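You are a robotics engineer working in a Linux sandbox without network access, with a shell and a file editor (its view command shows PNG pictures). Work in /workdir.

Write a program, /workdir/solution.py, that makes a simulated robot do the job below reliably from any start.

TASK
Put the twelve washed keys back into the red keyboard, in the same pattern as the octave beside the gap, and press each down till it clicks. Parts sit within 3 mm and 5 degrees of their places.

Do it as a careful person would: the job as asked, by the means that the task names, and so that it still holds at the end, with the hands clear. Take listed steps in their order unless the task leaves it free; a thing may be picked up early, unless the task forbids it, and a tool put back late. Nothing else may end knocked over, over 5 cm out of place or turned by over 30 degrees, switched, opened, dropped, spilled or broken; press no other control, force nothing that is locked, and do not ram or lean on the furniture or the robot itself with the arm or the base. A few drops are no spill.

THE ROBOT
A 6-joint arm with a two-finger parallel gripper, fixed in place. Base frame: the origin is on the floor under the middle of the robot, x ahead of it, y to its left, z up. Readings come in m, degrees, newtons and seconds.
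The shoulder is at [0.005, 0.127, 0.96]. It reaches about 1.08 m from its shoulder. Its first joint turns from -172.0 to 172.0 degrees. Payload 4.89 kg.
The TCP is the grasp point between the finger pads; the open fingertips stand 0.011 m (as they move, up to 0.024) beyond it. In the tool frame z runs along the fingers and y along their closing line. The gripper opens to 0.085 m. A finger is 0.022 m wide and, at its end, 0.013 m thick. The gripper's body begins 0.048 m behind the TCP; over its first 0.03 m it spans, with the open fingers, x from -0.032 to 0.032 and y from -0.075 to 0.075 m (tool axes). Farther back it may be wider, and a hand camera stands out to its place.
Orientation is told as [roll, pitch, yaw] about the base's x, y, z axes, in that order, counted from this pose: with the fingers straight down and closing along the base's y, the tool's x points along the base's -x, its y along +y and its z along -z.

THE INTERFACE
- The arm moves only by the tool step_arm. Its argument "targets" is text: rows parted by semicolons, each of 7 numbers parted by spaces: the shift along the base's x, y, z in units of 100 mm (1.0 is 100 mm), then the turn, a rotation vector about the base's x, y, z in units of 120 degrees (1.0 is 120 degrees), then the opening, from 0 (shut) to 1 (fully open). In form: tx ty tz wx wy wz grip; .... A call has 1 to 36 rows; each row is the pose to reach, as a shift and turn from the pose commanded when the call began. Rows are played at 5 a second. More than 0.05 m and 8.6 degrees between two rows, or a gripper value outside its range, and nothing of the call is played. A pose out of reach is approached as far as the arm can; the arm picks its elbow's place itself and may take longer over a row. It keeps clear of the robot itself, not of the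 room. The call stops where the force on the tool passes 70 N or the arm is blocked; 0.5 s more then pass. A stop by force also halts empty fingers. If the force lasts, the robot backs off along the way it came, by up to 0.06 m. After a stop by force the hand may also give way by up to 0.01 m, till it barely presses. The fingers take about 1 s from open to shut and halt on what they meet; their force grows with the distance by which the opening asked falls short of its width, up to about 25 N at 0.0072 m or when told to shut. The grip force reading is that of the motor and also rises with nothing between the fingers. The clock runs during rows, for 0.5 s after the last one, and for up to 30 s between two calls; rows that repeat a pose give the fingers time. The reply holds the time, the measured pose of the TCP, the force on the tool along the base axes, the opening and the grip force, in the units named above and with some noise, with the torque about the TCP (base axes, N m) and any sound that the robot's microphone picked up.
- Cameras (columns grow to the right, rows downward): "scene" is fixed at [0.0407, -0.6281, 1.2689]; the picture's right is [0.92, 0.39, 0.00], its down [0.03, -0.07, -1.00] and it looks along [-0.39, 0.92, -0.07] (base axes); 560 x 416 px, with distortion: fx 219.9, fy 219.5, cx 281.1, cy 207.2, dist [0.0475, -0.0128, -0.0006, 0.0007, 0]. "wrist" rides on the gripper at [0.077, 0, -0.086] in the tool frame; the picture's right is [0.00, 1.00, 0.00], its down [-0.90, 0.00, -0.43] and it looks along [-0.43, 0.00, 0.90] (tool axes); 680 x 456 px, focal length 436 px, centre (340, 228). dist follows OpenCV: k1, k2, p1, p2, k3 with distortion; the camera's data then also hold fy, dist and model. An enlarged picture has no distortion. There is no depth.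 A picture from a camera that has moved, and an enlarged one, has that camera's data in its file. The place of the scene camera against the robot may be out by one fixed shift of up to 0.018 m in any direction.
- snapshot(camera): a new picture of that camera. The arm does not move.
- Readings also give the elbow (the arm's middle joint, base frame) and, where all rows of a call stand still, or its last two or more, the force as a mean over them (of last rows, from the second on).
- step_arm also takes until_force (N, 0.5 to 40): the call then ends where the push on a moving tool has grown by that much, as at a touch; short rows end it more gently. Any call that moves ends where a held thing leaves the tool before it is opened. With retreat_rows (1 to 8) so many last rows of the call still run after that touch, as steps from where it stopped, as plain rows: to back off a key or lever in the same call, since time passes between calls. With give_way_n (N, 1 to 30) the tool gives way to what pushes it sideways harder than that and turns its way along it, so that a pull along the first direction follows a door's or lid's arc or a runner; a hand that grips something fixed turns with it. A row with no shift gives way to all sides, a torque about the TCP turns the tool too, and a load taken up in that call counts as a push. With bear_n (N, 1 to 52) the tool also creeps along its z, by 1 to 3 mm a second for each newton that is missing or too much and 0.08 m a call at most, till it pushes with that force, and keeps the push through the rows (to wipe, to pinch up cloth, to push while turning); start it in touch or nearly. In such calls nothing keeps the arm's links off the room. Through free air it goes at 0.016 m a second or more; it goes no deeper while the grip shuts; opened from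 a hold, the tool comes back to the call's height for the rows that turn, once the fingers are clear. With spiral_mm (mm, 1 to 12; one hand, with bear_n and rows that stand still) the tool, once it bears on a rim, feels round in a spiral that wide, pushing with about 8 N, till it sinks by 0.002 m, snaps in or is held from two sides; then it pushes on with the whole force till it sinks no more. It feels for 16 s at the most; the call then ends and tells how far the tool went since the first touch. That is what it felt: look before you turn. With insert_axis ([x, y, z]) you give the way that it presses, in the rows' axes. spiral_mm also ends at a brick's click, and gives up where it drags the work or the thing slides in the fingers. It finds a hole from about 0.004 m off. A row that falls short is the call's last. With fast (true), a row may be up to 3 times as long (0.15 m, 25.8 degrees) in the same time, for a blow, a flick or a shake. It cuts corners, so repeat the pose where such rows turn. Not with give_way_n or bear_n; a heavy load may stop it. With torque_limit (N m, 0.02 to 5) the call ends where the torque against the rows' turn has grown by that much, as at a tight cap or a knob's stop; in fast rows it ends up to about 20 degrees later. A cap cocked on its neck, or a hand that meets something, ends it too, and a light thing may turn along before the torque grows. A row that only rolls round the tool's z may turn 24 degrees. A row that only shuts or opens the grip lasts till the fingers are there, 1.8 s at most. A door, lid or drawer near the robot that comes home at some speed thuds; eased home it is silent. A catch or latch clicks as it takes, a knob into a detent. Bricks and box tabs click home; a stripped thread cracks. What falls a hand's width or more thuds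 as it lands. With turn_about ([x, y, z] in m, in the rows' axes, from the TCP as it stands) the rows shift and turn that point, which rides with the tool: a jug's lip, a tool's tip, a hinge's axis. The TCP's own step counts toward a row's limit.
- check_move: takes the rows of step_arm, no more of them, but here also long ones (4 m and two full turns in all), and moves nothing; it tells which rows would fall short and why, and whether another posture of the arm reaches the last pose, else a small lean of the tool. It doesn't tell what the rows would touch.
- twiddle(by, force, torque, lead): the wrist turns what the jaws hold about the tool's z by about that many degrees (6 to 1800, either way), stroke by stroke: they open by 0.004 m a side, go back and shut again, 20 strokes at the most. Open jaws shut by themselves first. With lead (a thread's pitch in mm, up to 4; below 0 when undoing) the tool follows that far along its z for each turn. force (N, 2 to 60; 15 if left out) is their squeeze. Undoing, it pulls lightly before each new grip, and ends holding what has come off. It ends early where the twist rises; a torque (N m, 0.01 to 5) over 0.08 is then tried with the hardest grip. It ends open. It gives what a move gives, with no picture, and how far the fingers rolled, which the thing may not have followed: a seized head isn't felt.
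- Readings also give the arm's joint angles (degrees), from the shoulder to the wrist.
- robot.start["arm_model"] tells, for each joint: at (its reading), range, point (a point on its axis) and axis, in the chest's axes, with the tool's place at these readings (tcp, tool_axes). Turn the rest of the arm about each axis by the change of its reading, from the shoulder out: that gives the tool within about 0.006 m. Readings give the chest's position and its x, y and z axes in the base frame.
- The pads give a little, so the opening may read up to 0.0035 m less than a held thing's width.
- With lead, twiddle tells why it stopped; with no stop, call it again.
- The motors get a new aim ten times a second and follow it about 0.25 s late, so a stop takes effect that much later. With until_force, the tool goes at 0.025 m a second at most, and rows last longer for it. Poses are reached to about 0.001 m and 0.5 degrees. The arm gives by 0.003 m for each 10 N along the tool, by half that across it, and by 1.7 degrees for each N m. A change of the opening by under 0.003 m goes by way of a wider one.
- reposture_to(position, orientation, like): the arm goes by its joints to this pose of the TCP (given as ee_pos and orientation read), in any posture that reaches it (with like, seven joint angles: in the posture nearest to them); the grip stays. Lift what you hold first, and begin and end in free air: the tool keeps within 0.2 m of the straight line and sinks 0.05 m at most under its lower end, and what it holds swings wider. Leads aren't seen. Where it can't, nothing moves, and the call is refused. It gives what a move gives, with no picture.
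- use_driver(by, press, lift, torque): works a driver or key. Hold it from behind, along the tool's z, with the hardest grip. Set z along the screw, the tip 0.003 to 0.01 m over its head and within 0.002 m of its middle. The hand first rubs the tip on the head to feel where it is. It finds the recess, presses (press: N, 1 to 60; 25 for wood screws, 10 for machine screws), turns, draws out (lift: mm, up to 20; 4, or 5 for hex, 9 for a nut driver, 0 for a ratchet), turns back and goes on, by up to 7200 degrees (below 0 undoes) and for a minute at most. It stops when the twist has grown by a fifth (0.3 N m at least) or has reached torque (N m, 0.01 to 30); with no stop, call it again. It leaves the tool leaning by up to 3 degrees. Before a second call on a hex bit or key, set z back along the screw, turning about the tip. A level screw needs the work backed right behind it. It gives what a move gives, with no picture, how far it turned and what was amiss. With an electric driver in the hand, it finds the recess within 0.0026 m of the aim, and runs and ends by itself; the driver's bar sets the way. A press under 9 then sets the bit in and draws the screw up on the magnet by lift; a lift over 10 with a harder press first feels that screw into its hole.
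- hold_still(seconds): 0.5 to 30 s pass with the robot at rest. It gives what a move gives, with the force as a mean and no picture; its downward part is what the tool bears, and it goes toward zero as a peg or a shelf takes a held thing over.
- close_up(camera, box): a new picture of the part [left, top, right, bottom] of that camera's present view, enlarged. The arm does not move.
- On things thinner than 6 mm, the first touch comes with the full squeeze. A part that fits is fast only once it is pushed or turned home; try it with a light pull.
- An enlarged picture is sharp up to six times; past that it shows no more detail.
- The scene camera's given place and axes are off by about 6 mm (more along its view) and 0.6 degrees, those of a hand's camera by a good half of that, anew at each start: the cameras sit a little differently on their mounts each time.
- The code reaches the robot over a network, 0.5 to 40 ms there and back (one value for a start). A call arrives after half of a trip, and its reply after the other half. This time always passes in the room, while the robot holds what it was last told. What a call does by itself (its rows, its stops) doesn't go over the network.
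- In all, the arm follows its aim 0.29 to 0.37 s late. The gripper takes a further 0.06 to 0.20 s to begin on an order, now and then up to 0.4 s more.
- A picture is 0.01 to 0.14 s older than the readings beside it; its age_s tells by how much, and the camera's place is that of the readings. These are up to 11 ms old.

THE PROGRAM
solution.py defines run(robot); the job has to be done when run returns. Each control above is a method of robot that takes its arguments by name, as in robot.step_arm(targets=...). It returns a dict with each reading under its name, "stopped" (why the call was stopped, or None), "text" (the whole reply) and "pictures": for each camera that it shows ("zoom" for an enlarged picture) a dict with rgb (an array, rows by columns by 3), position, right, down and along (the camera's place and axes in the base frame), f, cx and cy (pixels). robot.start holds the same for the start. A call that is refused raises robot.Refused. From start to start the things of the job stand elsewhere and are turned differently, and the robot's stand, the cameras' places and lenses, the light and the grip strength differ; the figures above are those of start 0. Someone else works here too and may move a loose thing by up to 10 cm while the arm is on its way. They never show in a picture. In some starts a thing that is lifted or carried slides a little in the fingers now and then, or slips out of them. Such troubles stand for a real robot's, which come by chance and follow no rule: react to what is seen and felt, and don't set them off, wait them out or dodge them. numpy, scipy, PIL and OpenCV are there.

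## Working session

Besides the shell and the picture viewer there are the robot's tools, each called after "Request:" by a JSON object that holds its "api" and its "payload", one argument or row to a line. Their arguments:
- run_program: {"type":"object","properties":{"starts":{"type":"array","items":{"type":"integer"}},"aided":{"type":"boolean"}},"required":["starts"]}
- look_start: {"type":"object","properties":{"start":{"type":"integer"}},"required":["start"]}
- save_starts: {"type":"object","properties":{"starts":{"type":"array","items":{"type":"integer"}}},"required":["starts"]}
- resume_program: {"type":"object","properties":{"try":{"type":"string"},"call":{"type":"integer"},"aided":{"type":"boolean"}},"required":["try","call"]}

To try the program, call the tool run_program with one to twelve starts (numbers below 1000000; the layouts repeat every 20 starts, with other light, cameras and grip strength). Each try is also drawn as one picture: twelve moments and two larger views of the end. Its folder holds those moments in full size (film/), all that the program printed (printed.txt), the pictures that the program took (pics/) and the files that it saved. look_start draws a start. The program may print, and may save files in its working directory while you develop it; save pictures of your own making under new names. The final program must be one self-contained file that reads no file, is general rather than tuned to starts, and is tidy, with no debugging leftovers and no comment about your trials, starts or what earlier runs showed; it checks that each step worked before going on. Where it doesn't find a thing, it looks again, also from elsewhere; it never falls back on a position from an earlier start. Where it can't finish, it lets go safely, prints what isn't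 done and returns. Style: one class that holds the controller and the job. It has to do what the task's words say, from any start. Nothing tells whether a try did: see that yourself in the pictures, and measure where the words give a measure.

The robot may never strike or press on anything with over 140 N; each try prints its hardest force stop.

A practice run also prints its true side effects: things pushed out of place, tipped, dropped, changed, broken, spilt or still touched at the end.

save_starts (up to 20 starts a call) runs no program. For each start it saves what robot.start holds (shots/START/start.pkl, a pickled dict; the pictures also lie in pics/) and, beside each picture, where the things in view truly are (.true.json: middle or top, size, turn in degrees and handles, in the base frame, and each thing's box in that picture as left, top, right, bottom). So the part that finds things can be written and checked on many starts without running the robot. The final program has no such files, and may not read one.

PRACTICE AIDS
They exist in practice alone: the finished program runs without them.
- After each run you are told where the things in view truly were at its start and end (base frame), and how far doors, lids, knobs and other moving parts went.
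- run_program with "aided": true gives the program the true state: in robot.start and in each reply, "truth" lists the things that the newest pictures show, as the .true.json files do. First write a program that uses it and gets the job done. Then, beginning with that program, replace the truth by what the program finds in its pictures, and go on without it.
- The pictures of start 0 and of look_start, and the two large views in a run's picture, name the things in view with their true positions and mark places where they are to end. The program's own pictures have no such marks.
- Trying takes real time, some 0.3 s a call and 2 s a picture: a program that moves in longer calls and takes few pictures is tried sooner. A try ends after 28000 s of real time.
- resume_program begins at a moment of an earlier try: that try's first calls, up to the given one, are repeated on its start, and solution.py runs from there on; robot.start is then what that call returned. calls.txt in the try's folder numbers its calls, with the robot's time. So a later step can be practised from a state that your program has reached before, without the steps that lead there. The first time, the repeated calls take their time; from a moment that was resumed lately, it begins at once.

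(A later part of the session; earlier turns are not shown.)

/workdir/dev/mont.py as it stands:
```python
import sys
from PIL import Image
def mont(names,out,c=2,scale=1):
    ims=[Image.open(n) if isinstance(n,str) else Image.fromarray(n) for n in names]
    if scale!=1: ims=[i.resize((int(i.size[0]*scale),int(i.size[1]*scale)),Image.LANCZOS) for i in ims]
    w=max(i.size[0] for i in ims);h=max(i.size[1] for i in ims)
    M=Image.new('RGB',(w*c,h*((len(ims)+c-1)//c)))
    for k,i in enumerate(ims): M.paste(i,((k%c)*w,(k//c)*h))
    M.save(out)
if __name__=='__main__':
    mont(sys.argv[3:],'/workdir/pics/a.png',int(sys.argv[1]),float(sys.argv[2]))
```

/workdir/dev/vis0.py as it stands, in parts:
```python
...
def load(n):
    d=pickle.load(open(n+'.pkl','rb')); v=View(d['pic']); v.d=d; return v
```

```bash
cd /workdir; cat > dev/p1.py <<'EOF'
"""Puts the twelve washed keys back into the red practice keyboard.

Lengths are in mm, angles in degrees, poses are 4 x 4 matrices. The keyboard and each key have the
axes x (towards the high notes), y (towards the rear) and z (up). A white key's origin is the middle
of its dot, a black key's the middle of its top, the keyboard's that of the gap's C when it is home.
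"""
from types import SimpleNamespace

import cv2
import numpy as np
from scipy.ndimage import gaussian_filter1d
from scipy.optimize import least_squares
from scipy.spatial.transform import Rotation

# The keyboard and its keys.
NOTES = "CDEFGAB"
DOT_HUES = (0, 27, 55, 125, 215, 275, 335)
PITCH, DOT_RADIUS = 23.5, 8.6
HEAD_HALF, FRONT, SHOULDER, REAR, WHITE_HEIGHT = 11.1, -17.7, 30.2, 117.2, 20.0
TAILS = dict(C=(-11.1, 2.15), D=(-6.6, 6.6), E=(-2.15, 11.1), F=(-11.1, 0.9),
             G=(-7.55, 4.45), A=(-4.45, 7.55), B=(-0.9, 11.1))
BLACK_SLOTS = {"C#": 9.4, "D#": 37.6, "F#": 78.9, "G#": 105.75, "A#": 132.6}
BLACK_ROW, BLACK_RISE, BLACK_HEIGHT = 74.75, 11.0, 31.0
FIXED_DOTS = (-7, -6, -5, -4, -3, -2, -1, 7)
POST_HEIGHT = 10.0
DESK_GUESS = 740.0

# The hand.
TOOL_DOWN = np.diag([-1.0, 1.0, -1.0])
FULL_OPENING, TIP = 85.0, 24.2


def pose(position=(0, 0, 0), axes=np.eye(3)):
    result = np.eye(4)
    result[:3, :3], result[:3, 3] = axes, position
    return result


def turn(order, *angles):
    return Rotation.from_euler(order, angles if len(angles) > 1 else angles[0], degrees=True).as_matrix()


def nudge(step):
    """The pose that shifts by step[:3] and turns by the rotation vector step[3:]."""
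    return pose(step[:3], Rotation.from_rotvec(step[3:], degrees=True).as_matrix())


def offset(start, end):
    """The step, in the axes of start, that nudges start into end."""
    between = np.linalg.inv(start) @ end
    return np.r_[between[:3, 3], Rotation.from_matrix(between[:3, :3]).as_rotvec(degrees=True)]


def apply(transform, points):
    return np.asarray(points, float) @ transform[:3, :3].T + transform[:3, 3]


def heading(vector):
    return np.degrees(np.arctan2(vector[1], vector[0]))


def wrap(angle):
    return (angle + 180) % 360 - 180


def box(xs, ys, zs):
    return np.array([(x, y, z) for x in xs for y in ys for z in zs], float)


def project(view, points):
    local = (np.asarray(points, float) - view.pose[:3, 3]) @ view.pose[:3, :3]
    return local[..., :2] / np.maximum(local[..., 2:], 1.0) * view.f + view.centre


def on_level(view, pixels, z):
    """Where the rays through these pixels meet the level plane at height z."""
    flat = (np.asarray(pixels, float) - view.centre) / view.f
    rays = np.concatenate([flat, np.ones_like(flat[..., :1])], -1) @ view.pose[:3, :3].T
    return view.pose[:3, 3] + rays * (z - view.pose[2, 3]) / np.minimum(rays[..., 2:], -0.02)


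def sample(image, pixels):
    grid = np.asarray(pixels, np.float32)
    rows = grid.reshape(-1, grid.shape[-2], 2)
    values = cv2.remap(image, rows, None, cv2.INTER_LINEAR, borderMode=cv2.BORDER_REPLICATE)
    return values.reshape(grid.shape[:-1] + image.shape[2:])


def unhidden(view, pixels):
    """Which of these pixels lie in the picture and beside the fingers."""
    height, width = view.free.shape
    x, y = np.moveaxis(np.round(pixels).astype(int), -1, 0)
    inside = (x > 1) & (x < width - 2) & (y > 1) & (y < height - 2)
    return inside & (view.free[np.clip(y, 0, height - 1), np.clip(x, 0, width - 1)] > 0)


def finger_parts(opening):
    """The corners of boxes round the fingers and their links, in the tool's axes."""
    tip, inner = TIP - 13.3 * ((opening - 10) / 75) ** 2, opening / 2
    parts = []
    for side in (-1, 1):
        parts.append(box((-11.5, 11.5), (side * (inner - 0.3), side * (inner + 14.5)), (tip + 0.5, tip - 45)))
        parts.append(box((-15, 19), (side * (inner + 1), side * (inner + 36)), (tip - 36, tip - 70)))
    return parts


def make_view(picture, tool, mount, opening):
    rgb = picture["rgb"].astype(np.float32)
    view = SimpleNamespace(rgb=rgb, low=rgb.min(2), high=rgb.max(2), f=picture["f"], tool=tool, pose=tool @ mount,
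                           centre=np.array([picture["cx"], picture["cy"]]) - 0.5,
                           free=np.ones(rgb.shape[:2], np.uint8))
    for part in finger_parts(opening):
        cv2.fillConvexPoly(view.free, cv2.convexHull(np.round(project(view, apply(tool, part))).astype(np.int32)), 0)
    return view


def loft(rings, white):
    """A key's model from its outlines, top first: its faces, and points along each face's rim."""
    rings = np.array(rings, float)
    levels, count = rings.shape[:2]
    corners = rings.reshape(-1, 3)
    faces = [list(range(count)), list(range(levels * count - 1, (levels - 1) * count - 1, -1))]
    for upper in range(0, (levels - 1) * count, count):
        for i in range(count):
            j = (i + 1) % count
            faces.append([upper + i, upper + count + i, upper + count + j, upper + j])
    normals = np.array([np.cross(corners[f], np.roll(corners[f], -1, 0)).sum(0) for f in faces])
    normals /= np.linalg.norm(normals, axis=1, keepdims=True)
    owner = {edge: n for n, face in enumerate(faces) for edge in zip(face, face[1:] + face[:1])}
    rim = []
    for (a, b), n in owner.items():
        length = np.linalg.norm(corners[b] - corners[a])
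        along = (corners[b] - corners[a]) / length
        for s in np.linspace(1.5, length - 1.5, int(length / (2.0 if length < 30 else 3.0))):
            rim.append([*(corners[a] + s * along), *along, *normals[n], *normals[owner[b, a]], white and n == 0])
    if white:
        for t in np.radians(np.arange(0, 360, 15)):
            c, s = np.cos(t), np.sin(t)
            rim.append([DOT_RADIUS * c, DOT_RADIUS * s, 0, s, -c, 0, 0, 0, 1, 0, 0, -1, True])
    rim = np.array(rim)
    return SimpleNamespace(white=white, corners=corners, faces=faces, points=rim[:, :3], along=rim[:, 3:6],
                           normal=rim[:, 6:9], neighbour=rim[:, 9:12], on_top=rim[:, 12] > 0)


def white_model(note):
    left, right = TAILS[note]
    outline = [(-HEAD_HALF, FRONT), (HEAD_HALF, FRONT)]
    outline += [(HEAD_HALF, SHOULDER), (right, SHOULDER)] if right < HEAD_HALF else []
    outline += [(right, REAR), (left, REAR)]
    outline += [(left, SHOULDER), (-HEAD_HALF, SHOULDER)] if left > -HEAD_HALF else []
    model = loft([[(x, y, z) for x, y in outline] for z in (0, -WHITE_HEIGHT)], True)
    model.grip = np.array([(left + right) / 2, 45.0, -7.0])
    model.width, model.height = right - left, WHITE_HEIGHT
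    return model


def black_model():
    levels = ((5.1, -37.0, 0), (6.25, -42.4, -9.5), (6.25, -42.4, -BLACK_HEIGHT))
    model = loft([[(-x, y, z), (x, y, z), (x, 42.4, z), (-x, 42.4, z)] for x, y, z in levels], False)
    model.grip = np.array([0, 0, -12.0])
    model.width, model.height = 12.5, BLACK_HEIGHT
    return model


WHITE = {note: white_model(note) for note in NOTES}
BLACK = black_model()


def find_dots(view, z):
    """The round, coloured stickers on white ground, taken to lie level at about height z."""
    smooth = cv2.GaussianBlur(view.low, (0, 0), 0.6)
    holes = []
    for level in range(40, 250, 12):
        contours, tree = cv2.findContours((smooth > level).astype(np.uint8), cv2.RETR_CCOMP, cv2.CHAIN_APPROX_NONE)
        for contour, links in zip(contours, tree[0] if contours else ()):
            if links[3] >= 0 and 20 <= len(contour) <= 400:
                middle, (short, long), _ = cv2.fitEllipse(contour)
                if short > max(7, 0.35 * long) and abs(cv2.contourArea(contour) / (np.pi / 4 * short * long) - 1) < 0.06:
                    holes.append((short, np.array(middle), contour[:, 0]))
    dots = []
    for size, middle, contour in sorted(holes, key=lambda hole: -hole[0]):
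        if all(np.linalg.norm(dot.pixel - middle) > size / 2 for dot in dots):
            centre = on_level(view, middle, z)
            dot = measure_dot(view, centre, np.linalg.norm(on_level(view, contour, z) - centre, axis=1).mean())
            dots += [dot] if dot else []
    return dots


def measure_dot(view, centre, radius):
    """Fits a circle to a sticker's rim and reads its colour against the white round it."""
    angles = np.linspace(0, 2 * np.pi, 48, endpoint=False)
    spokes = np.c_[np.cos(angles), np.sin(angles), np.zeros(48)]
    design = np.c_[spokes[:, :2], np.ones(48)]
    steps = np.linspace(0.8, 1.2, 21)
    for _ in range(3):
        colours = sample(view.rgb, project(view, centre + spokes[:, None] * steps[:, None] * radius))
        inner, outer = np.median(colours[:, 1], 0), np.median(colours[:, -2], 0)
        contrast = outer - inner
        if contrast @ contrast < 400:
            return None
        inked = np.clip((outer - colours) @ contrast / (contrast @ contrast), 0, 1)
        rim = (steps[0] + (inked[:, 1:] + inked[:, :-1]).sum(1) / 100) * radius
        weight = np.ones(48)
        for _ in range(4):
            circle = np.linalg.lstsq(design * weight[:, None], rim * weight, rcond=None)[0]
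            miss = (rim - design @ circle) / radius
            weight = 1 / np.hypot(1, miss / 0.015)
        centre, radius = centre + [circle[0], circle[1], 0], circle[2]
    tint = inner / np.maximum(outer, 1)
    hue, saturation, _ = cv2.cvtColor(tint[None, None], cv2.COLOR_RGB2HSV)[0, 0]
    if np.median(abs(miss)) > 0.03 or saturation < 0.1 or outer.min() < 0.5 * outer.max():
        return None
    return SimpleNamespace(pixel=project(view, centre), point=centre, radius=radius, hue=float(hue),
                           saturation=float(saturation), white=float(outer.min()))


def silhouette(view, model, where):
    mask = np.zeros(view.free.shape, np.uint8)
    corners = np.round(project(view, apply(where, model.corners)) * 16).astype(np.int32)
    for face in model.faces:
        cv2.fillPoly(mask, [corners[face]], 1, shift=4)
    return mask


def find_edges(view, model, where, span):
    """Seeks the key's edges within span pixels of where the model shows them."""
    towards = apply(np.linalg.inv(where), view.pose[:3, 3]) - model.points
    seen = ((model.normal * towards).sum(1) > 0) & (model.on_top | ((model.neighbour * towards).sum(1) <= 0))
    points = model.points[seen]
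    pixels = project(view, apply(where, points))
    along = project(view, apply(where, points + model.along[seen])) - pixels
    outward = along[:, ::-1] * [-1, 1] / np.maximum(np.linalg.norm(along, axis=1, keepdims=True), 1e-6)
    clear = sample(silhouette(view, model, where), (pixels + 2.5 * outward)[None])[0] == 0
    keep = (clear | model.on_top[seen]) & unhidden(view, pixels + 2 * outward) & unhidden(view, pixels - 2 * outward)
    points, pixels, outward = points[keep], pixels[keep], outward[keep]
    if not keep.any():
        return points, pixels, outward, np.zeros(0)
    steps = np.arange(-span - 3, span + 3.1, 0.5)
    grey = sample(view.low if model.white else view.high, pixels[:, None] + steps[:, None] * outward[:, None])
    slope = gaussian_filter1d(grey, 1.4, axis=1, order=1) * (-2 if model.white else 2)
    peaks = (slope >= np.roll(slope, 1, 1)) & (slope >= np.roll(slope, -1, 1)) & (abs(steps) <= span)
    best = np.argmax(peaks * np.sqrt(np.maximum(slope, 0)) * np.exp(-(steps / span) ** 2), 1).clip(1, len(steps) - 2)
    before, at, after = (slope[np.arange(len(best)), best + k] for k in (-1, 0, 1))
    shift = steps[best] + np.clip(0.25 * (after - before) / np.maximum(2 * at - before - after, 1e-6), -0.25, 0.25)
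    strength = np.clip(at / (10 if model.white else 5), 0, 1) * peaks[np.arange(len(best)), best]
    return points, pixels + shift[:, None] * outward, outward, strength


def fit_key(views, model, guess, doubt, spans=(6, 4, 3, 2, 2)):
    """Moves a key's model onto its edges; doubt is the guess's uncertainty, as a step about the grip.

    Returns the pose and the share of the model's edges that the pictures bear out.
    """
    about, back = guess @ pose(model.grip), pose(-model.grip)
    step, share = np.zeros(6), 0.0
    for span in spans:
        edges = [(view, *find_edges(view, model, about @ nudge(step) @ back, span)) for view in views]
        strength = np.concatenate([edge[4] for edge in edges])
        if len(strength) < 20:
            return guess, 0.0

        def misses(trial):
            where = about @ nudge(trial) @ back
            return np.concatenate([((project(view, apply(where, points)) - found) * outward).sum(1)
                                   for view, points, found, outward, _ in edges])

        miss = misses(step)
        slopes = np.stack([(misses(step + 0.01 * unit) - miss) / 0.01 for unit in np.eye(6)], 1)
        change, prior = np.zeros(6), np.diag(1 / np.square(doubt))
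        for scale in (1.0, 0.5, 0.25, 0.25):
            weight = strength * 400 / len(miss) / (1 + ((miss + slopes @ change) / (scale * span)) ** 2) ** 2
            change = -np.linalg.solve(slopes.T * weight @ slopes + prior, slopes.T @ (weight * miss) + prior @ step)
        step = step + change
        share = np.mean((abs(miss + slopes @ change) < 0.9) & (strength > 0.4))
    return about @ nudge(step) @ back, share


def white_from_dot(view, dot, note):
    """A first pose for the white key that bears this dot: the way in which its tail shows best."""
    left, right = TAILS[note]
    inside = [(x, y, 0) for x in (left + 2, (left + right) / 2, right - 2) for y in np.arange(14, REAR, 5)]
    inside += [(x, y, 0) for x in (-9, 9) for y in (-15, -11, 12, 17, 22, 27)]
    outside = [(x, y, 0) for x in (left - 4, right + 4) for y in np.arange(SHOULDER + 5, REAR, 5)]
    outside += [(x, FRONT - 4, 0) for x in (-8, -4, 0, 4, 8)] + [((left + right) / 2, REAR + 4, 0)]
    trials = [pose(dot.point, turn("z", angle)) for angle in range(360)]
    score = 0
    for points, sign, weight in ((inside, 1, 2), (outside, -1, 1)):
        pixels = project(view, np.array([apply(trial, points) for trial in trials]))
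        light = np.minimum(sample(view.low, pixels) / dot.white, 1) - 0.7
        score = score + sign * weight * (light * unhidden(view, pixels)).mean(1)
    return trials[int(np.argmax(score))]


def dark_bars(view, z):
    """First poses, both ways round, for black keys that stand with their tops at height z."""
    smooth = cv2.GaussianBlur(view.high, (0, 0), 0.8)
    bars = []
    for level in (22, 28, 35, 43, 52, 63, 76, 92):
        mask = cv2.morphologyEx((smooth < level).astype(np.uint8) & view.free, cv2.MORPH_OPEN, np.ones((3, 3)))
        for contour in cv2.findContours(mask, cv2.RETR_LIST, cv2.CHAIN_APPROX_SIMPLE)[0]:
            if cv2.contourArea(contour) < 250:
                continue
            flat = on_level(view, contour[:, 0], z - BLACK_HEIGHT / 2)[:, :2].astype(np.float32)
            middle, (a, b), angle = cv2.minAreaRect(flat)
            short, long, angle = (a, b, angle) if a < b else (b, a, angle + 90)
            if 75 < long < 130 and 8 < short < 50 and cv2.contourArea(flat) > 0.65 * a * b:
                if all(np.linalg.norm(bar[:2, 3] - middle) > 3 for bar in bars):
                    bars.append(pose([*middle, z], turn("z", angle)))
    return bars
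EOF
cat > dev/t5.py <<'EOF'
import sys,pickle,json,time; sys.path.insert(0,'/workdir/dev')
from p1 import *
from mont import mont
np.set_printoptions(precision=1,suppress=True,linewidth=170)
def sview(d):
    pic=d['pictures']['wrist']; tool=pose(np.array(d['ee_pos'])*1000,turn('xyz',*d['orientation'])@TOOL_DOWN)
    A=Rotation.from_matrix(np.array([pic['right'],pic['down'],pic['along']]).T).as_matrix()
    return make_view(pic,tool,np.linalg.inv(tool)@pose(pic['position']*1000,A),d['opening']*1000)
def draw(im,v,m,w,col=(255,0,255)):
    c=np.round(project(v,apply(w,m.corners))*16).astype(np.int32)
    cv2.polylines(im,[c[m.faces[0]]],True,col,1,cv2.LINE_AA,4)
if __name__=='__main__':
  ims=[]
  for s in range(20):
    d=pickle.load(open(f'/workdir/shots/{s}/start.pkl','rb')); v=sview(d); t0=time.time()
    ds=[x for x in find_dots(v,744) if 6.5<x.radius<11]
    im=v.rgb.astype(np.uint8).copy(); im[v.free==0]//=2; im[...,1][v.free==0]+=60
    out=[]
    for x in sorted(ds,key=lambda x:x.hue):
        n=NOTES[np.argmin(abs(wrap(x.hue-np.array(DOT_HUES))))]
        w,q=fit_key([v],WHITE[n],white_from_dot(v,x,n),[3,3,3,.3,.3,3]); draw(im,v,WHITE[n],w)
        out.append(f"{n}:{x.hue:.0f}/{x.saturation:.2f} q{q:.2f} z{w[2,3]:.0f} a{heading(w[:,0]):.0f}")
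    bl=[]
    for b in dark_bars(v,755):
        r=[fit_key([v],BLACK,b@pose(axes=turn('z',a)),[5,5,1,.3,.3,5]) for a in (0,180)]
        w,q=max(r,key=lambda r:r[1]); draw(im,v,BLACK,w,(255,255,0)); bl.append(f"{r[0][1]:.2f}/{r[1][1]:.2f} a{heading(w[:,0]):.0f}")
    if out or bl: print(s,' '.join(out),'| B',bl,'%.1fs'%(time.time()-t0))
    if s in (3,5,6,7): ims.append(im)
  mont(ims,'/workdir/pics/a.png',2)
EOF
python3 dev/t5.py
```

```text
0 D:29/0.71 q0.48 z742 a-41 E:52/0.75 q0.98 z740 a-45 F:127/0.57 q0.94 z744 a-45 A:270/0.58 q0.93 z742 a-45 | B ['0.38/0.37 a130', '0.51/0.51 a133'] 0.6s
1  | B ['0.75/0.74 a135'] 0.2s
2  | B ['0.97/1.00 a-45', '0.78/0.78 a133'] 0.2s
3 D:35/0.53 q0.87 z746 a-45 E:60/0.52 q0.96 z746 a-45 F:109/0.46 q0.90 z747 a-45 A:295/0.32 q0.95 z746 a-45 | B ['0.82/1.00 a-45', '0.72/1.00 a-45', '0.06/0.02 a134', '0.73/0.68 a135', '0.44/0.52 a-44', '0.82/1.00 a-45', '0.60/0.77 a-45', '0.44/0.55 a-44', '0.31/0.32 a-44', '0.17/0.19 a-42', '0.18/0.22 a-38', '0.30/0.07 a140'] 0.9s
4 C:5/0.65 q0.91 z744 a-46 D:32/0.45 q0.90 z744 a-45 E:59/0.41 q0.94 z745 a-45 F:115/0.45 q0.94 z744 a-45 G:212/0.55 q0.42 z743 a-16 A:283/0.40 q0.96 z745 a-45 B:336/0.21 q0.90 z745 a-45 | B ['0.09/0.10 a-45', '0.35/0.34 a70', '0.92/0.90 a135'] 0.9s
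5 C:5/0.69 q0.84 z748 a-43 C:6/0.62 q0.98 z743 a-45 D:32/0.44 q0.87 z742 a-45 E:58/0.42 q0.92 z741 a-45 F:115/0.41 q0.95 z741 a-45 G:212/0.52 q0.95 z742 a-45 A:288/0.36 q0.96 z741 a-45 B:335/0.23 q0.89 z741 a-45 | B ['0.59/0.55 a134', '0.37/0.42 a-36', '0.26/0.60 a-42', '0.70/0.71 a-45', '0.72/0.79 a-45', '0.49/0.51 a-45'] 1.2s
6 D:27/0.75 q1.00 z743 a-90 E:52/0.74 q0.98 z744 a-90 F:125/0.56 q1.00 z743 a-90 A:270/0.57 q1.00 z744 a-90 | B ['0.78/0.94 a-89', '0.80/0.93 a-89', '0.86/1.00 a-90', '0.85/1.00 a-89', '0.86/1.00 a-90', '0.86/1.00 a-90', '0.26/0.31 a-101', '0.39/0.34 a0'] 0.8s
7 C:1/0.65 q0.93 z745 a-44 C:2/0.74 q0.57 z755 a-44 D:26/0.61 q0.79 z746 a-44 E:50/0.61 q0.97 z746 a-45 F:123/0.44 q0.93 z745 a-44 G:217/0.66 q0.97 z745 a-44 A:275/0.48 q0.96 z746 a-45 B:329/0.34 q0.95 z745 a-45 | B ['0.56/0.65 a-45', '0.52/0.41 a137', '0.83/0.99 a-45', '0.81/0.96 a-45', '0.84/1.00 a-45', '0.87/1.00 a-45', '0.62/0.62 a-155', '0.83/0.99 a-44', '0.81/0.96 a-45', '0.84/1.00 a-45', '0.86/1.00 a-45', '0.90/1.00 a-45', '0.57/0.61 a-44', '0.90/0.82 a135'] 1.3s
8 C:2/0.68 q0.73 z751 a-55 C:2/0.62 q0.97 z742 a-45 D:25/0.48 q0.79 z743 a-45 E:52/0.49 q0.95 z742 a-45 F:123/0.37 q0.95 z743 a-45 G:216/0.58 q0.96 z742 a-45 A:269/0.59 q0.55 z744 a-55 A:277/0.41 q0.97 z743 a-45 B:327/0.38 q0.95 z749 a-55 B:328/0.28 q0.94 z742 a-45 | B ['0.59/0.71 a-44', '0.52/0.47 a137', '0.57/0.54 a136', '0.84/0.48 a135', '0.41/0.39 a136', '0.48/0.46 a137', '0.40/0.45 a-33', '0.84/0.89 a-46', '0.71/0.79 a-46', '0.62/0.67 a-46', '0.35/0.39 a-45', '0.39/0.33 a130'] 1.4s
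9 C:1/0.73 q0.97 z736 a-45 D:27/0.64 q0.93 z737 a-45 E:51/0.68 q0.97 z741 a-45 F:127/0.51 q0.98 z738 a-45 G:217/0.75 q0.98 z736 a-45 A:271/0.55 q0.86 z741 a-45 B:324/0.36 q0.94 z737 a-45 | B ['0.62/0.64 a-45', '0.59/0.60 a-45', '0.52/0.44 a33', '0.64/0.66 a-45', '0.59/0.60 a-45', '0.43/0.40 a136', '0.43/0.48 a-147', '0.33/0.33 a130', '0.10/0.21 a-48', '0.38/0.35 a130', '0.41/0.40 a135'] 1.2s
10 C:2/0.62 q1.00 z750 a-45 D:28/0.44 q0.96 z748 a-45 E:56/0.46 q0.95 z749 a-45 F:124/0.37 q0.96 z748 a-45 G:215/0.63 q0.82 z749 a-45 A:274/0.42 q0.96 z749 a-45 B:322/0.25 q0.81 z749 a-45 | B ['0.73/0.73 a134', '0.88/1.00 a-45', '0.64/0.65 a-46', '0.84/0.93 a-45', '0.86/0.94 a-45', '0.52/0.49 a135', '0.54/0.44 a135', '0.86/0.94 a-45', '0.58/0.62 a-45', '0.57/0.59 a-44', '0.84/0.93 a-45', '0.56/0.62 a-45', '0.52/0.57 a-47'] 1.1s
11 C:4/0.61 q0.72 z752 a-42 C:5/0.55 q0.89 z744 a-45 E:52/0.76 q0.70 z751 a-43 F:126/0.57 q0.69 z750 a-43 G:214/0.53 q0.91 z745 a-44 G:216/0.70 q0.74 z748 a-42 A:270/0.55 q0.84 z748 a-43 B:325/0.33 q0.97 z755 a-43 | B ['0.80/0.81 a-45', '0.39/0.36 a138', '0.01/0.02 a-157', '0.80/0.81 a-45', '0.81/0.95 a-45', '0.53/0.51 a137', '0.71/0.39 a138', '0.59/0.66 a-44', '0.72/0.81 a-43', '0.64/0.61 a137', '0.31/0.34 a-43', '0.80/0.95 a-45', '0.62/0.66 a-44', '0.72/0.81 a-43', '0.46/0.39 a133'] 1.3s
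12 C:4/0.65 q0.76 z746 a-50 F:123/0.54 q0.72 z747 a-50 G:215/0.67 q0.69 z746 a-50 G:216/0.51 q0.91 z744 a-45 A:273/0.54 q0.74 z745 a-50 B:326/0.31 q0.90 z746 a-50 | B ['0.39/0.26 a135', '0.46/0.46 a132', '0.42/0.41 a128', '0.45/0.47 a-140'] 0.8s
13 C:5/0.66 q1.00 z748 a-44 D:30/0.48 q0.94 z746 a-44 E:57/0.43 q0.91 z747 a-45 F:114/0.43 q0.96 z747 a-44 G:212/0.57 q0.85 z747 a-44 A:285/0.40 q0.98 z746 a-45 B:333/0.22 q0.83 z745 a-44 | B ['0.51/0.51 a136', '1.00/1.00 a135', '0.49/0.61 a-44', '1.00/1.00 a135', '0.52/0.54 a-44', '0.58/0.64 a-44'] 0.9s
14 C:3/0.76 q0.56 z752 a-47 C:3/0.71 q0.97 z743 a-45 D:28/0.65 q0.94 z743 a-45 E:53/0.66 q0.99 z743 a-45 F:120/0.48 q0.96 z743 a-45 G:216/0.70 q0.94 z743 a-45 A:276/0.50 q0.98 z743 a-45 B:326/0.33 q0.96 z743 a-45 | B ['0.57/0.54 a135', '0.48/0.51 a-44', '0.57/0.55 a134', '0.53/0.47 a136', '0.41/0.49 a-45', '0.67/0.69 a-44', '0.36/0.31 a140', '0.33/0.33 a138', '0.66/0.66 a135', '0.76/0.88 a-45', '0.33/0.38 a-43', '0.50/0.51 a-45', '0.40/0.39 a135', '0.82/0.82 a135'] 1.5s
15 C:3/0.74 q0.65 z752 a-51 C:4/0.67 q0.96 z741 a-45 E:53/0.57 q0.96 z741 a-45 F:120/0.43 q0.89 z741 a-45 G:215/0.65 q0.94 z742 a-45 A:274/0.46 q0.97 z741 a-45 B:326/0.29 q0.94 z741 a-45 | B ['0.54/0.54 a-44', '0.51/0.48 a135', '0.85/0.96 a-46', '0.34/0.38 a-44', '0.00/0.00 a8', '0.48/0.48 a145', '0.66/0.70 a-45', '0.04/0.04 a-172'] 1.0s
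16 D:28/0.78 q0.99 z742 a-45 | B [] 0.2s
17 D:27/0.63 q0.96 z746 a-45 F:128/0.49 q0.91 z746 a-45 A:269/0.54 q1.00 z746 a-45 | B ['0.32/0.28 a138', '0.66/0.57 a135', '0.28/0.27 a134', '0.53/0.48 a136', '0.78/0.71 a135', '0.82/0.78 a135', '0.66/0.63 a135', '0.51/0.47 a135', '0.66/0.51 a134', '0.84/0.99 a-45', '0.56/0.51 a135', '0.45/0.47 a-43', '0.89/1.00 a-45', '0.38/0.43 a-41', '0.57/0.60 a-46', '0.40/0.46 a-43'] 1.0s
18 C:3/0.73 q0.99 z740 a-90 D:29/0.65 q1.00 z742 a-90 E:52/0.71 q0.99 z740 a-90 F:126/0.51 q0.84 z741 a-90 G:218/0.68 q0.99 z740 a-90 A:270/0.55 q0.99 z740 a-90 B:327/0.36 q0.99 z741 a-90 | B ['0.67/0.66 a90', '0.86/0.94 a-90', '0.67/0.67 a90', '0.69/0.61 a89', '0.49/0.57 a-89', '0.14/0.20 a-89', '0.36/0.36 a-90', '0.40/0.38 a90'] 1.1s
19 D:28/0.79 q0.99 z744 a-45 | B ['0.27/0.30 a-47', '0.35/0.35 a135'] 0.3s
```

View /workdir/pics/a.png

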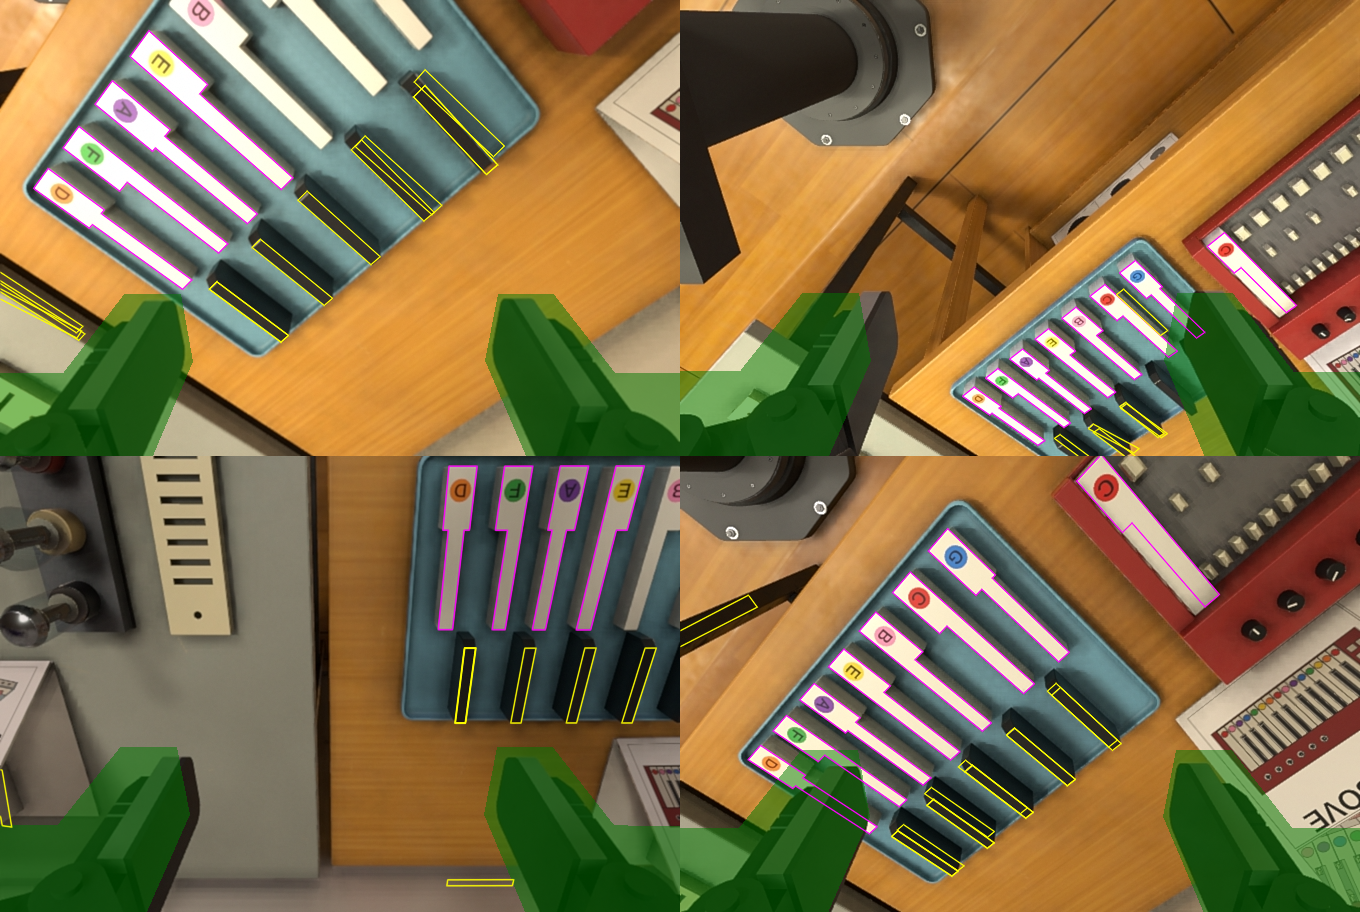

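```bash
cd /workdir; ls; ls dev runs; cat dev/p1.py
```

```text
dev
pics
runs
shots
solution.py
start0
dev:
base.py
m004.npy
mont.py
p1.py
t1.py
t2.py
t3.py
t4.py
t5.py
vis0.py

runs:
002_start1
003_start7
004_start7
005_start7
006_start7
007_start7
008_start7
009_start7
"""Puts the twelve washed keys back into the red practice keyboard.

Lengths are in mm, angles in degrees, poses are 4 x 4 matrices. The keyboard and each key have the
axes x (towards the high notes), y (towards the rear) and z (up). A white key's origin is the middle
of its dot, a black key's the middle of its top, the keyboard's that of the gap's C when it is home.
"""
from types import SimpleNamespace

import cv2
import numpy as np
from scipy.ndimage import gaussian_filter1d
from scipy.optimize import least_squares
from scipy.spatial.transform import Rotation

# The keyboard and its keys.
NOTES = "CDEFGAB"
DOT_HUES = (0, 27, 55, 125, 215, 275, 335)
PITCH, DOT_RADIUS = 23.5, 8.6
HEAD_HALF, FRONT, SHOULDER, REAR, WHITE_HEIGHT = 11.1, -17.7, 30.2, 117.2, 20.0
TAILS = dict(C=(-11.1, 2.15), D=(-6.6, 6.6), E=(-2.15, 11.1), F=(-11.1, 0.9),
             G=(-7.55, 4.45), A=(-4.45, 7.55), B=(-0.9, 11.1))
BLACK_SLOTS = {"C#": 9.4, "D#": 37.6, "F#": 78.9, "G#": 105.75, "A#": 132.6}
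BLACK_ROW, BLACK_RISE, BLACK_HEIGHT = 74.75, 11.0, 31.0
FIXED_DOTS = (-7, -6, -5, -4, -3, -2, -1, 7)
POST_HEIGHT = 10.0
DESK_GUESS = 740.0

# The hand.
TOOL_DOWN = np.diag([-1.0, 1.0, -1.0])
FULL_OPENING, TIP = 85.0, 24.2


def pose(position=(0, 0, 0), axes=np.eye(3)):
    result = np.eye(4)
    result[:3, :3], result[:3, 3] = axes, position
    return result


def turn(order, *angles):
    return Rotation.from_euler(order, angles if len(angles) > 1 else angles[0], degrees=True).as_matrix()


def nudge(step):
    """The pose that shifts by step[:3] and turns by the rotation vector step[3:]."""
    return pose(step[:3], Rotation.from_rotvec(step[3:], degrees=True).as_matrix())


def offset(start, end):
    """The step, in the axes of start, that nudges start into end."""
    between = np.linalg.inv(start) @ end
    return np.r_[between[:3, 3], Rotation.from_matrix(between[:3, :3]).as_rotvec(degrees=True)]


def apply(transform, points):
    return np.asarray(points, float) @ transform[:3, :3].T + transform[:3, 3]


def heading(vector):
    return np.degrees(np.arctan2(vector[1], vector[0]))


def wrap(angle):
    return (angle + 180) % 360 - 180


def box(xs, ys, zs):
    return np.array([(x, y, z) for x in xs for y in ys for z in zs], float)


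def project(view, points):
    local = (np.asarray(points, float) - view.pose[:3, 3]) @ view.pose[:3, :3]
    return local[..., :2] / np.maximum(local[..., 2:], 1.0) * view.f + view.centre


def on_level(view, pixels, z):
    """Where the rays through these pixels meet the level plane at height z."""
    flat = (np.asarray(pixels, float) - view.centre) / view.f
    rays = np.concatenate([flat, np.ones_like(flat[..., :1])], -1) @ view.pose[:3, :3].T
    return view.pose[:3, 3] + rays * (z - view.pose[2, 3]) / np.minimum(rays[..., 2:], -0.02)


def sample(image, pixels):
    grid = np.asarray(pixels, np.float32)
    rows = grid.reshape(-1, grid.shape[-2], 2)
    values = cv2.remap(image, rows, None, cv2.INTER_LINEAR, borderMode=cv2.BORDER_REPLICATE)
    return values.reshape(grid.shape[:-1] + image.shape[2:])


def unhidden(view, pixels):
    """Which of these pixels lie in the picture and beside the fingers."""
    height, width = view.free.shape
    x, y = np.moveaxis(np.round(pixels).astype(int), -1, 0)
    inside = (x > 1) & (x < width - 2) & (y > 1) & (y < height - 2)
    return inside & (view.free[np.clip(y, 0, height - 1), np.clip(x, 0, width - 1)] > 0)


def finger_parts(opening):
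    """The corners of boxes round the fingers and their links, in the tool's axes."""
    tip, inner = TIP - 13.3 * ((opening - 10) / 75) ** 2, opening / 2
    parts = []
    for side in (-1, 1):
        parts.append(box((-11.5, 11.5), (side * (inner - 0.3), side * (inner + 14.5)), (tip + 0.5, tip - 45)))
        parts.append(box((-15, 19), (side * (inner + 1), side * (inner + 36)), (tip - 36, tip - 70)))
    return parts


def make_view(picture, tool, mount, opening):
    rgb = picture["rgb"].astype(np.float32)
    view = SimpleNamespace(rgb=rgb, low=rgb.min(2), high=rgb.max(2), f=picture["f"], tool=tool, pose=tool @ mount,
                           centre=np.array([picture["cx"], picture["cy"]]) - 0.5,
                           free=np.ones(rgb.shape[:2], np.uint8))
    for part in finger_parts(opening):
        cv2.fillConvexPoly(view.free, cv2.convexHull(np.round(project(view, apply(tool, part))).astype(np.int32)), 0)
    return view


def loft(rings, white):
    """A key's model from its outlines, top first: its faces, and points along each face's rim."""
    rings = np.array(rings, float)
    levels, count = rings.shape[:2]
    corners = rings.reshape(-1, 3)
    faces = [list(range(count)), list(range(levels * count - 1, (levels - 1) * count - 1, -1))]
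    for upper in range(0, (levels - 1) * count, count):
        for i in range(count):
            j = (i + 1) % count
            faces.append([upper + i, upper + count + i, upper + count + j, upper + j])
    normals = np.array([np.cross(corners[f], np.roll(corners[f], -1, 0)).sum(0) for f in faces])
    normals /= np.linalg.norm(normals, axis=1, keepdims=True)
    owner = {edge: n for n, face in enumerate(faces) for edge in zip(face, face[1:] + face[:1])}
    rim = []
    for (a, b), n in owner.items():
        length = np.linalg.norm(corners[b] - corners[a])
        along = (corners[b] - corners[a]) / length
        for s in np.linspace(1.5, length - 1.5, int(length / (2.0 if length < 30 else 3.0))):
            rim.append([*(corners[a] + s * along), *along, *normals[n], *normals[owner[b, a]], white and n == 0])
    if white:
        for t in np.radians(np.arange(0, 360, 15)):
            c, s = np.cos(t), np.sin(t)
            rim.append([DOT_RADIUS * c, DOT_RADIUS * s, 0, s, -c, 0, 0, 0, 1, 0, 0, -1, True])
    rim = np.array(rim)
    return SimpleNamespace(white=white, corners=corners, faces=faces, points=rim[:, :3], along=rim[:, 3:6],
                           normal=rim[:, 6:9], neighbour=rim[:, 9:12], on_top=rim[:, 12] > 0)


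def white_model(note):
    left, right = TAILS[note]
    outline = [(-HEAD_HALF, FRONT), (HEAD_HALF, FRONT)]
    outline += [(HEAD_HALF, SHOULDER), (right, SHOULDER)] if right < HEAD_HALF else []
    outline += [(right, REAR), (left, REAR)]
    outline += [(left, SHOULDER), (-HEAD_HALF, SHOULDER)] if left > -HEAD_HALF else []
    model = loft([[(x, y, z) for x, y in outline] for z in (0, -WHITE_HEIGHT)], True)
    model.grip = np.array([(left + right) / 2, 45.0, -7.0])
    model.width, model.height = right - left, WHITE_HEIGHT
    return model


def black_model():
    levels = ((5.1, -37.0, 0), (6.25, -42.4, -9.5), (6.25, -42.4, -BLACK_HEIGHT))
    model = loft([[(-x, y, z), (x, y, z), (x, 42.4, z), (-x, 42.4, z)] for x, y, z in levels], False)
    model.grip = np.array([0, 0, -12.0])
    model.width, model.height = 12.5, BLACK_HEIGHT
    return model


WHITE = {note: white_model(note) for note in NOTES}
BLACK = black_model()


def find_dots(view, z):
    """The round, coloured stickers on white ground, taken to lie level at about height z."""
    smooth = cv2.GaussianBlur(view.low, (0, 0), 0.6)
    holes = []
    for level in range(40, 250, 12):
        contours, tree = cv2.findContours((smooth > level).astype(np.uint8), cv2.RETR_CCOMP, cv2.CHAIN_APPROX_NONE)
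        for contour, links in zip(contours, tree[0] if contours else ()):
            if links[3] >= 0 and 20 <= len(contour) <= 400:
                middle, (short, long), _ = cv2.fitEllipse(contour)
                if short > max(7, 0.35 * long) and abs(cv2.contourArea(contour) / (np.pi / 4 * short * long) - 1) < 0.06:
                    holes.append((short, np.array(middle), contour[:, 0]))
    dots = []
    for size, middle, contour in sorted(holes, key=lambda hole: -hole[0]):
        if all(np.linalg.norm(dot.pixel - middle) > size / 2 for dot in dots):
            centre = on_level(view, middle, z)
            dot = measure_dot(view, centre, np.linalg.norm(on_level(view, contour, z) - centre, axis=1).mean())
            dots += [dot] if dot else []
    return dots


def measure_dot(view, centre, radius):
    """Fits a circle to a sticker's rim and reads its colour against the white round it."""
    angles = np.linspace(0, 2 * np.pi, 48, endpoint=False)
    spokes = np.c_[np.cos(angles), np.sin(angles), np.zeros(48)]
    design = np.c_[spokes[:, :2], np.ones(48)]
    steps = np.linspace(0.8, 1.2, 21)
    for _ in range(3):
        colours = sample(view.rgb, project(view, centre + spokes[:, None] * steps[:, None] * radius))
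        inner, outer = np.median(colours[:, 1], 0), np.median(colours[:, -2], 0)
        contrast = outer - inner
        if contrast @ contrast < 400:
            return None
        inked = np.clip((outer - colours) @ contrast / (contrast @ contrast), 0, 1)
        rim = (steps[0] + (inked[:, 1:] + inked[:, :-1]).sum(1) / 100) * radius
        weight = np.ones(48)
        for _ in range(4):
            circle = np.linalg.lstsq(design * weight[:, None], rim * weight, rcond=None)[0]
            miss = (rim - design @ circle) / radius
            weight = 1 / np.hypot(1, miss / 0.015)
        centre, radius = centre + [circle[0], circle[1], 0], circle[2]
    tint = inner / np.maximum(outer, 1)
    hue, saturation, _ = cv2.cvtColor(tint[None, None], cv2.COLOR_RGB2HSV)[0, 0]
    if np.median(abs(miss)) > 0.03 or saturation < 0.1 or outer.min() < 0.5 * outer.max():
        return None
    return SimpleNamespace(pixel=project(view, centre), point=centre, radius=radius, hue=float(hue),
                           saturation=float(saturation), white=float(outer.min()))


def silhouette(view, model, where):
    mask = np.zeros(view.free.shape, np.uint8)
    corners = np.round(project(view, apply(where, model.corners)) * 16).astype(np.int32)
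    for face in model.faces:
        cv2.fillPoly(mask, [corners[face]], 1, shift=4)
    return mask


def find_edges(view, model, where, span):
    """Seeks the key's edges within span pixels of where the model shows them."""
    towards = apply(np.linalg.inv(where), view.pose[:3, 3]) - model.points
    seen = ((model.normal * towards).sum(1) > 0) & (model.on_top | ((model.neighbour * towards).sum(1) <= 0))
    points = model.points[seen]
    pixels = project(view, apply(where, points))
    along = project(view, apply(where, points + model.along[seen])) - pixels
    outward = along[:, ::-1] * [-1, 1] / np.maximum(np.linalg.norm(along, axis=1, keepdims=True), 1e-6)
    clear = sample(silhouette(view, model, where), (pixels + 2.5 * outward)[None])[0] == 0
    keep = (clear | model.on_top[seen]) & unhidden(view, pixels + 2 * outward) & unhidden(view, pixels - 2 * outward)
    points, pixels, outward = points[keep], pixels[keep], outward[keep]
    if not keep.any():
        return points, pixels, outward, np.zeros(0)
    steps = np.arange(-span - 3, span + 3.1, 0.5)
    grey = sample(view.low if model.white else view.high, pixels[:, None] + steps[:, None] * outward[:, None])
    slope = gaussian_filter1d(grey, 1.4, axis=1, order=1) * (-2 if model.white else 2)
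    peaks = (slope >= np.roll(slope, 1, 1)) & (slope >= np.roll(slope, -1, 1)) & (abs(steps) <= span)
    best = np.argmax(peaks * np.sqrt(np.maximum(slope, 0)) * np.exp(-(steps / span) ** 2), 1).clip(1, len(steps) - 2)
    before, at, after = (slope[np.arange(len(best)), best + k] for k in (-1, 0, 1))
    shift = steps[best] + np.clip(0.25 * (after - before) / np.maximum(2 * at - before - after, 1e-6), -0.25, 0.25)
    strength = np.clip(at / (10 if model.white else 5), 0, 1) * peaks[np.arange(len(best)), best]
    return points, pixels + shift[:, None] * outward, outward, strength


def fit_key(views, model, guess, doubt, spans=(6, 4, 3, 2, 2)):
    """Moves a key's model onto its edges; doubt is the guess's uncertainty, as a step about the grip.

    Returns the pose and the share of the model's edges that the pictures bear out.
    """
    about, back = guess @ pose(model.grip), pose(-model.grip)
    step, share = np.zeros(6), 0.0
    for span in spans:
        edges = [(view, *find_edges(view, model, about @ nudge(step) @ back, span)) for view in views]
        strength = np.concatenate([edge[4] for edge in edges])
        if len(strength) < 20:
            return guess, 0.0

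        def misses(trial):
            where = about @ nudge(trial) @ back
            return np.concatenate([((project(view, apply(where, points)) - found) * outward).sum(1)
                                   for view, points, found, outward, _ in edges])

        miss = misses(step)
        slopes = np.stack([(misses(step + 0.01 * unit) - miss) / 0.01 for unit in np.eye(6)], 1)
        change, prior = np.zeros(6), np.diag(1 / np.square(doubt))
        for scale in (1.0, 0.5, 0.25, 0.25):
            weight = strength * 400 / len(miss) / (1 + ((miss + slopes @ change) / (scale * span)) ** 2) ** 2
            change = -np.linalg.solve(slopes.T * weight @ slopes + prior, slopes.T @ (weight * miss) + prior @ step)
        step = step + change
        share = np.mean((abs(miss + slopes @ change) < 0.9) & (strength > 0.4))
    return about @ nudge(step) @ back, share


def white_from_dot(view, dot, note):
    """A first pose for the white key that bears this dot: the way in which its tail shows best."""
    left, right = TAILS[note]
    inside = [(x, y, 0) for x in (left + 2, (left + right) / 2, right - 2) for y in np.arange(14, REAR, 5)]
    inside += [(x, y, 0) for x in (-9, 9) for y in (-15, -11, 12, 17, 22, 27)]
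    outside = [(x, y, 0) for x in (left - 4, right + 4) for y in np.arange(SHOULDER + 5, REAR, 5)]
    outside += [(x, FRONT - 4, 0) for x in (-8, -4, 0, 4, 8)] + [((left + right) / 2, REAR + 4, 0)]
    trials = [pose(dot.point, turn("z", angle)) for angle in range(360)]
    score = 0
    for points, sign, weight in ((inside, 1, 2), (outside, -1, 1)):
        pixels = project(view, np.array([apply(trial, points) for trial in trials]))
        light = np.minimum(sample(view.low, pixels) / dot.white, 1) - 0.7
        score = score + sign * weight * (light * unhidden(view, pixels)).mean(1)
    return trials[int(np.argmax(score))]


def dark_bars(view, z):
    """First poses, both ways round, for black keys that stand with their tops at height z."""
    smooth = cv2.GaussianBlur(view.high, (0, 0), 0.8)
    bars = []
    for level in (22, 28, 35, 43, 52, 63, 76, 92):
        mask = cv2.morphologyEx((smooth < level).astype(np.uint8) & view.free, cv2.MORPH_OPEN, np.ones((3, 3)))
        for contour in cv2.findContours(mask, cv2.RETR_LIST, cv2.CHAIN_APPROX_SIMPLE)[0]:
            if cv2.contourArea(contour) < 250:
                continue
            flat = on_level(view, contour[:, 0], z - BLACK_HEIGHT / 2)[:, :2].astype(np.float32)
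            middle, (a, b), angle = cv2.minAreaRect(flat)
            short, long, angle = (a, b, angle) if a < b else (b, a, angle + 90)
            if 75 < long < 130 and 8 < short < 50 and cv2.contourArea(flat) > 0.65 * a * b:
                if all(np.linalg.norm(bar[:2, 3] - middle) > 3 for bar in bars):
                    bars.append(pose([*middle, z], turn("z", angle)))
    return bars
```

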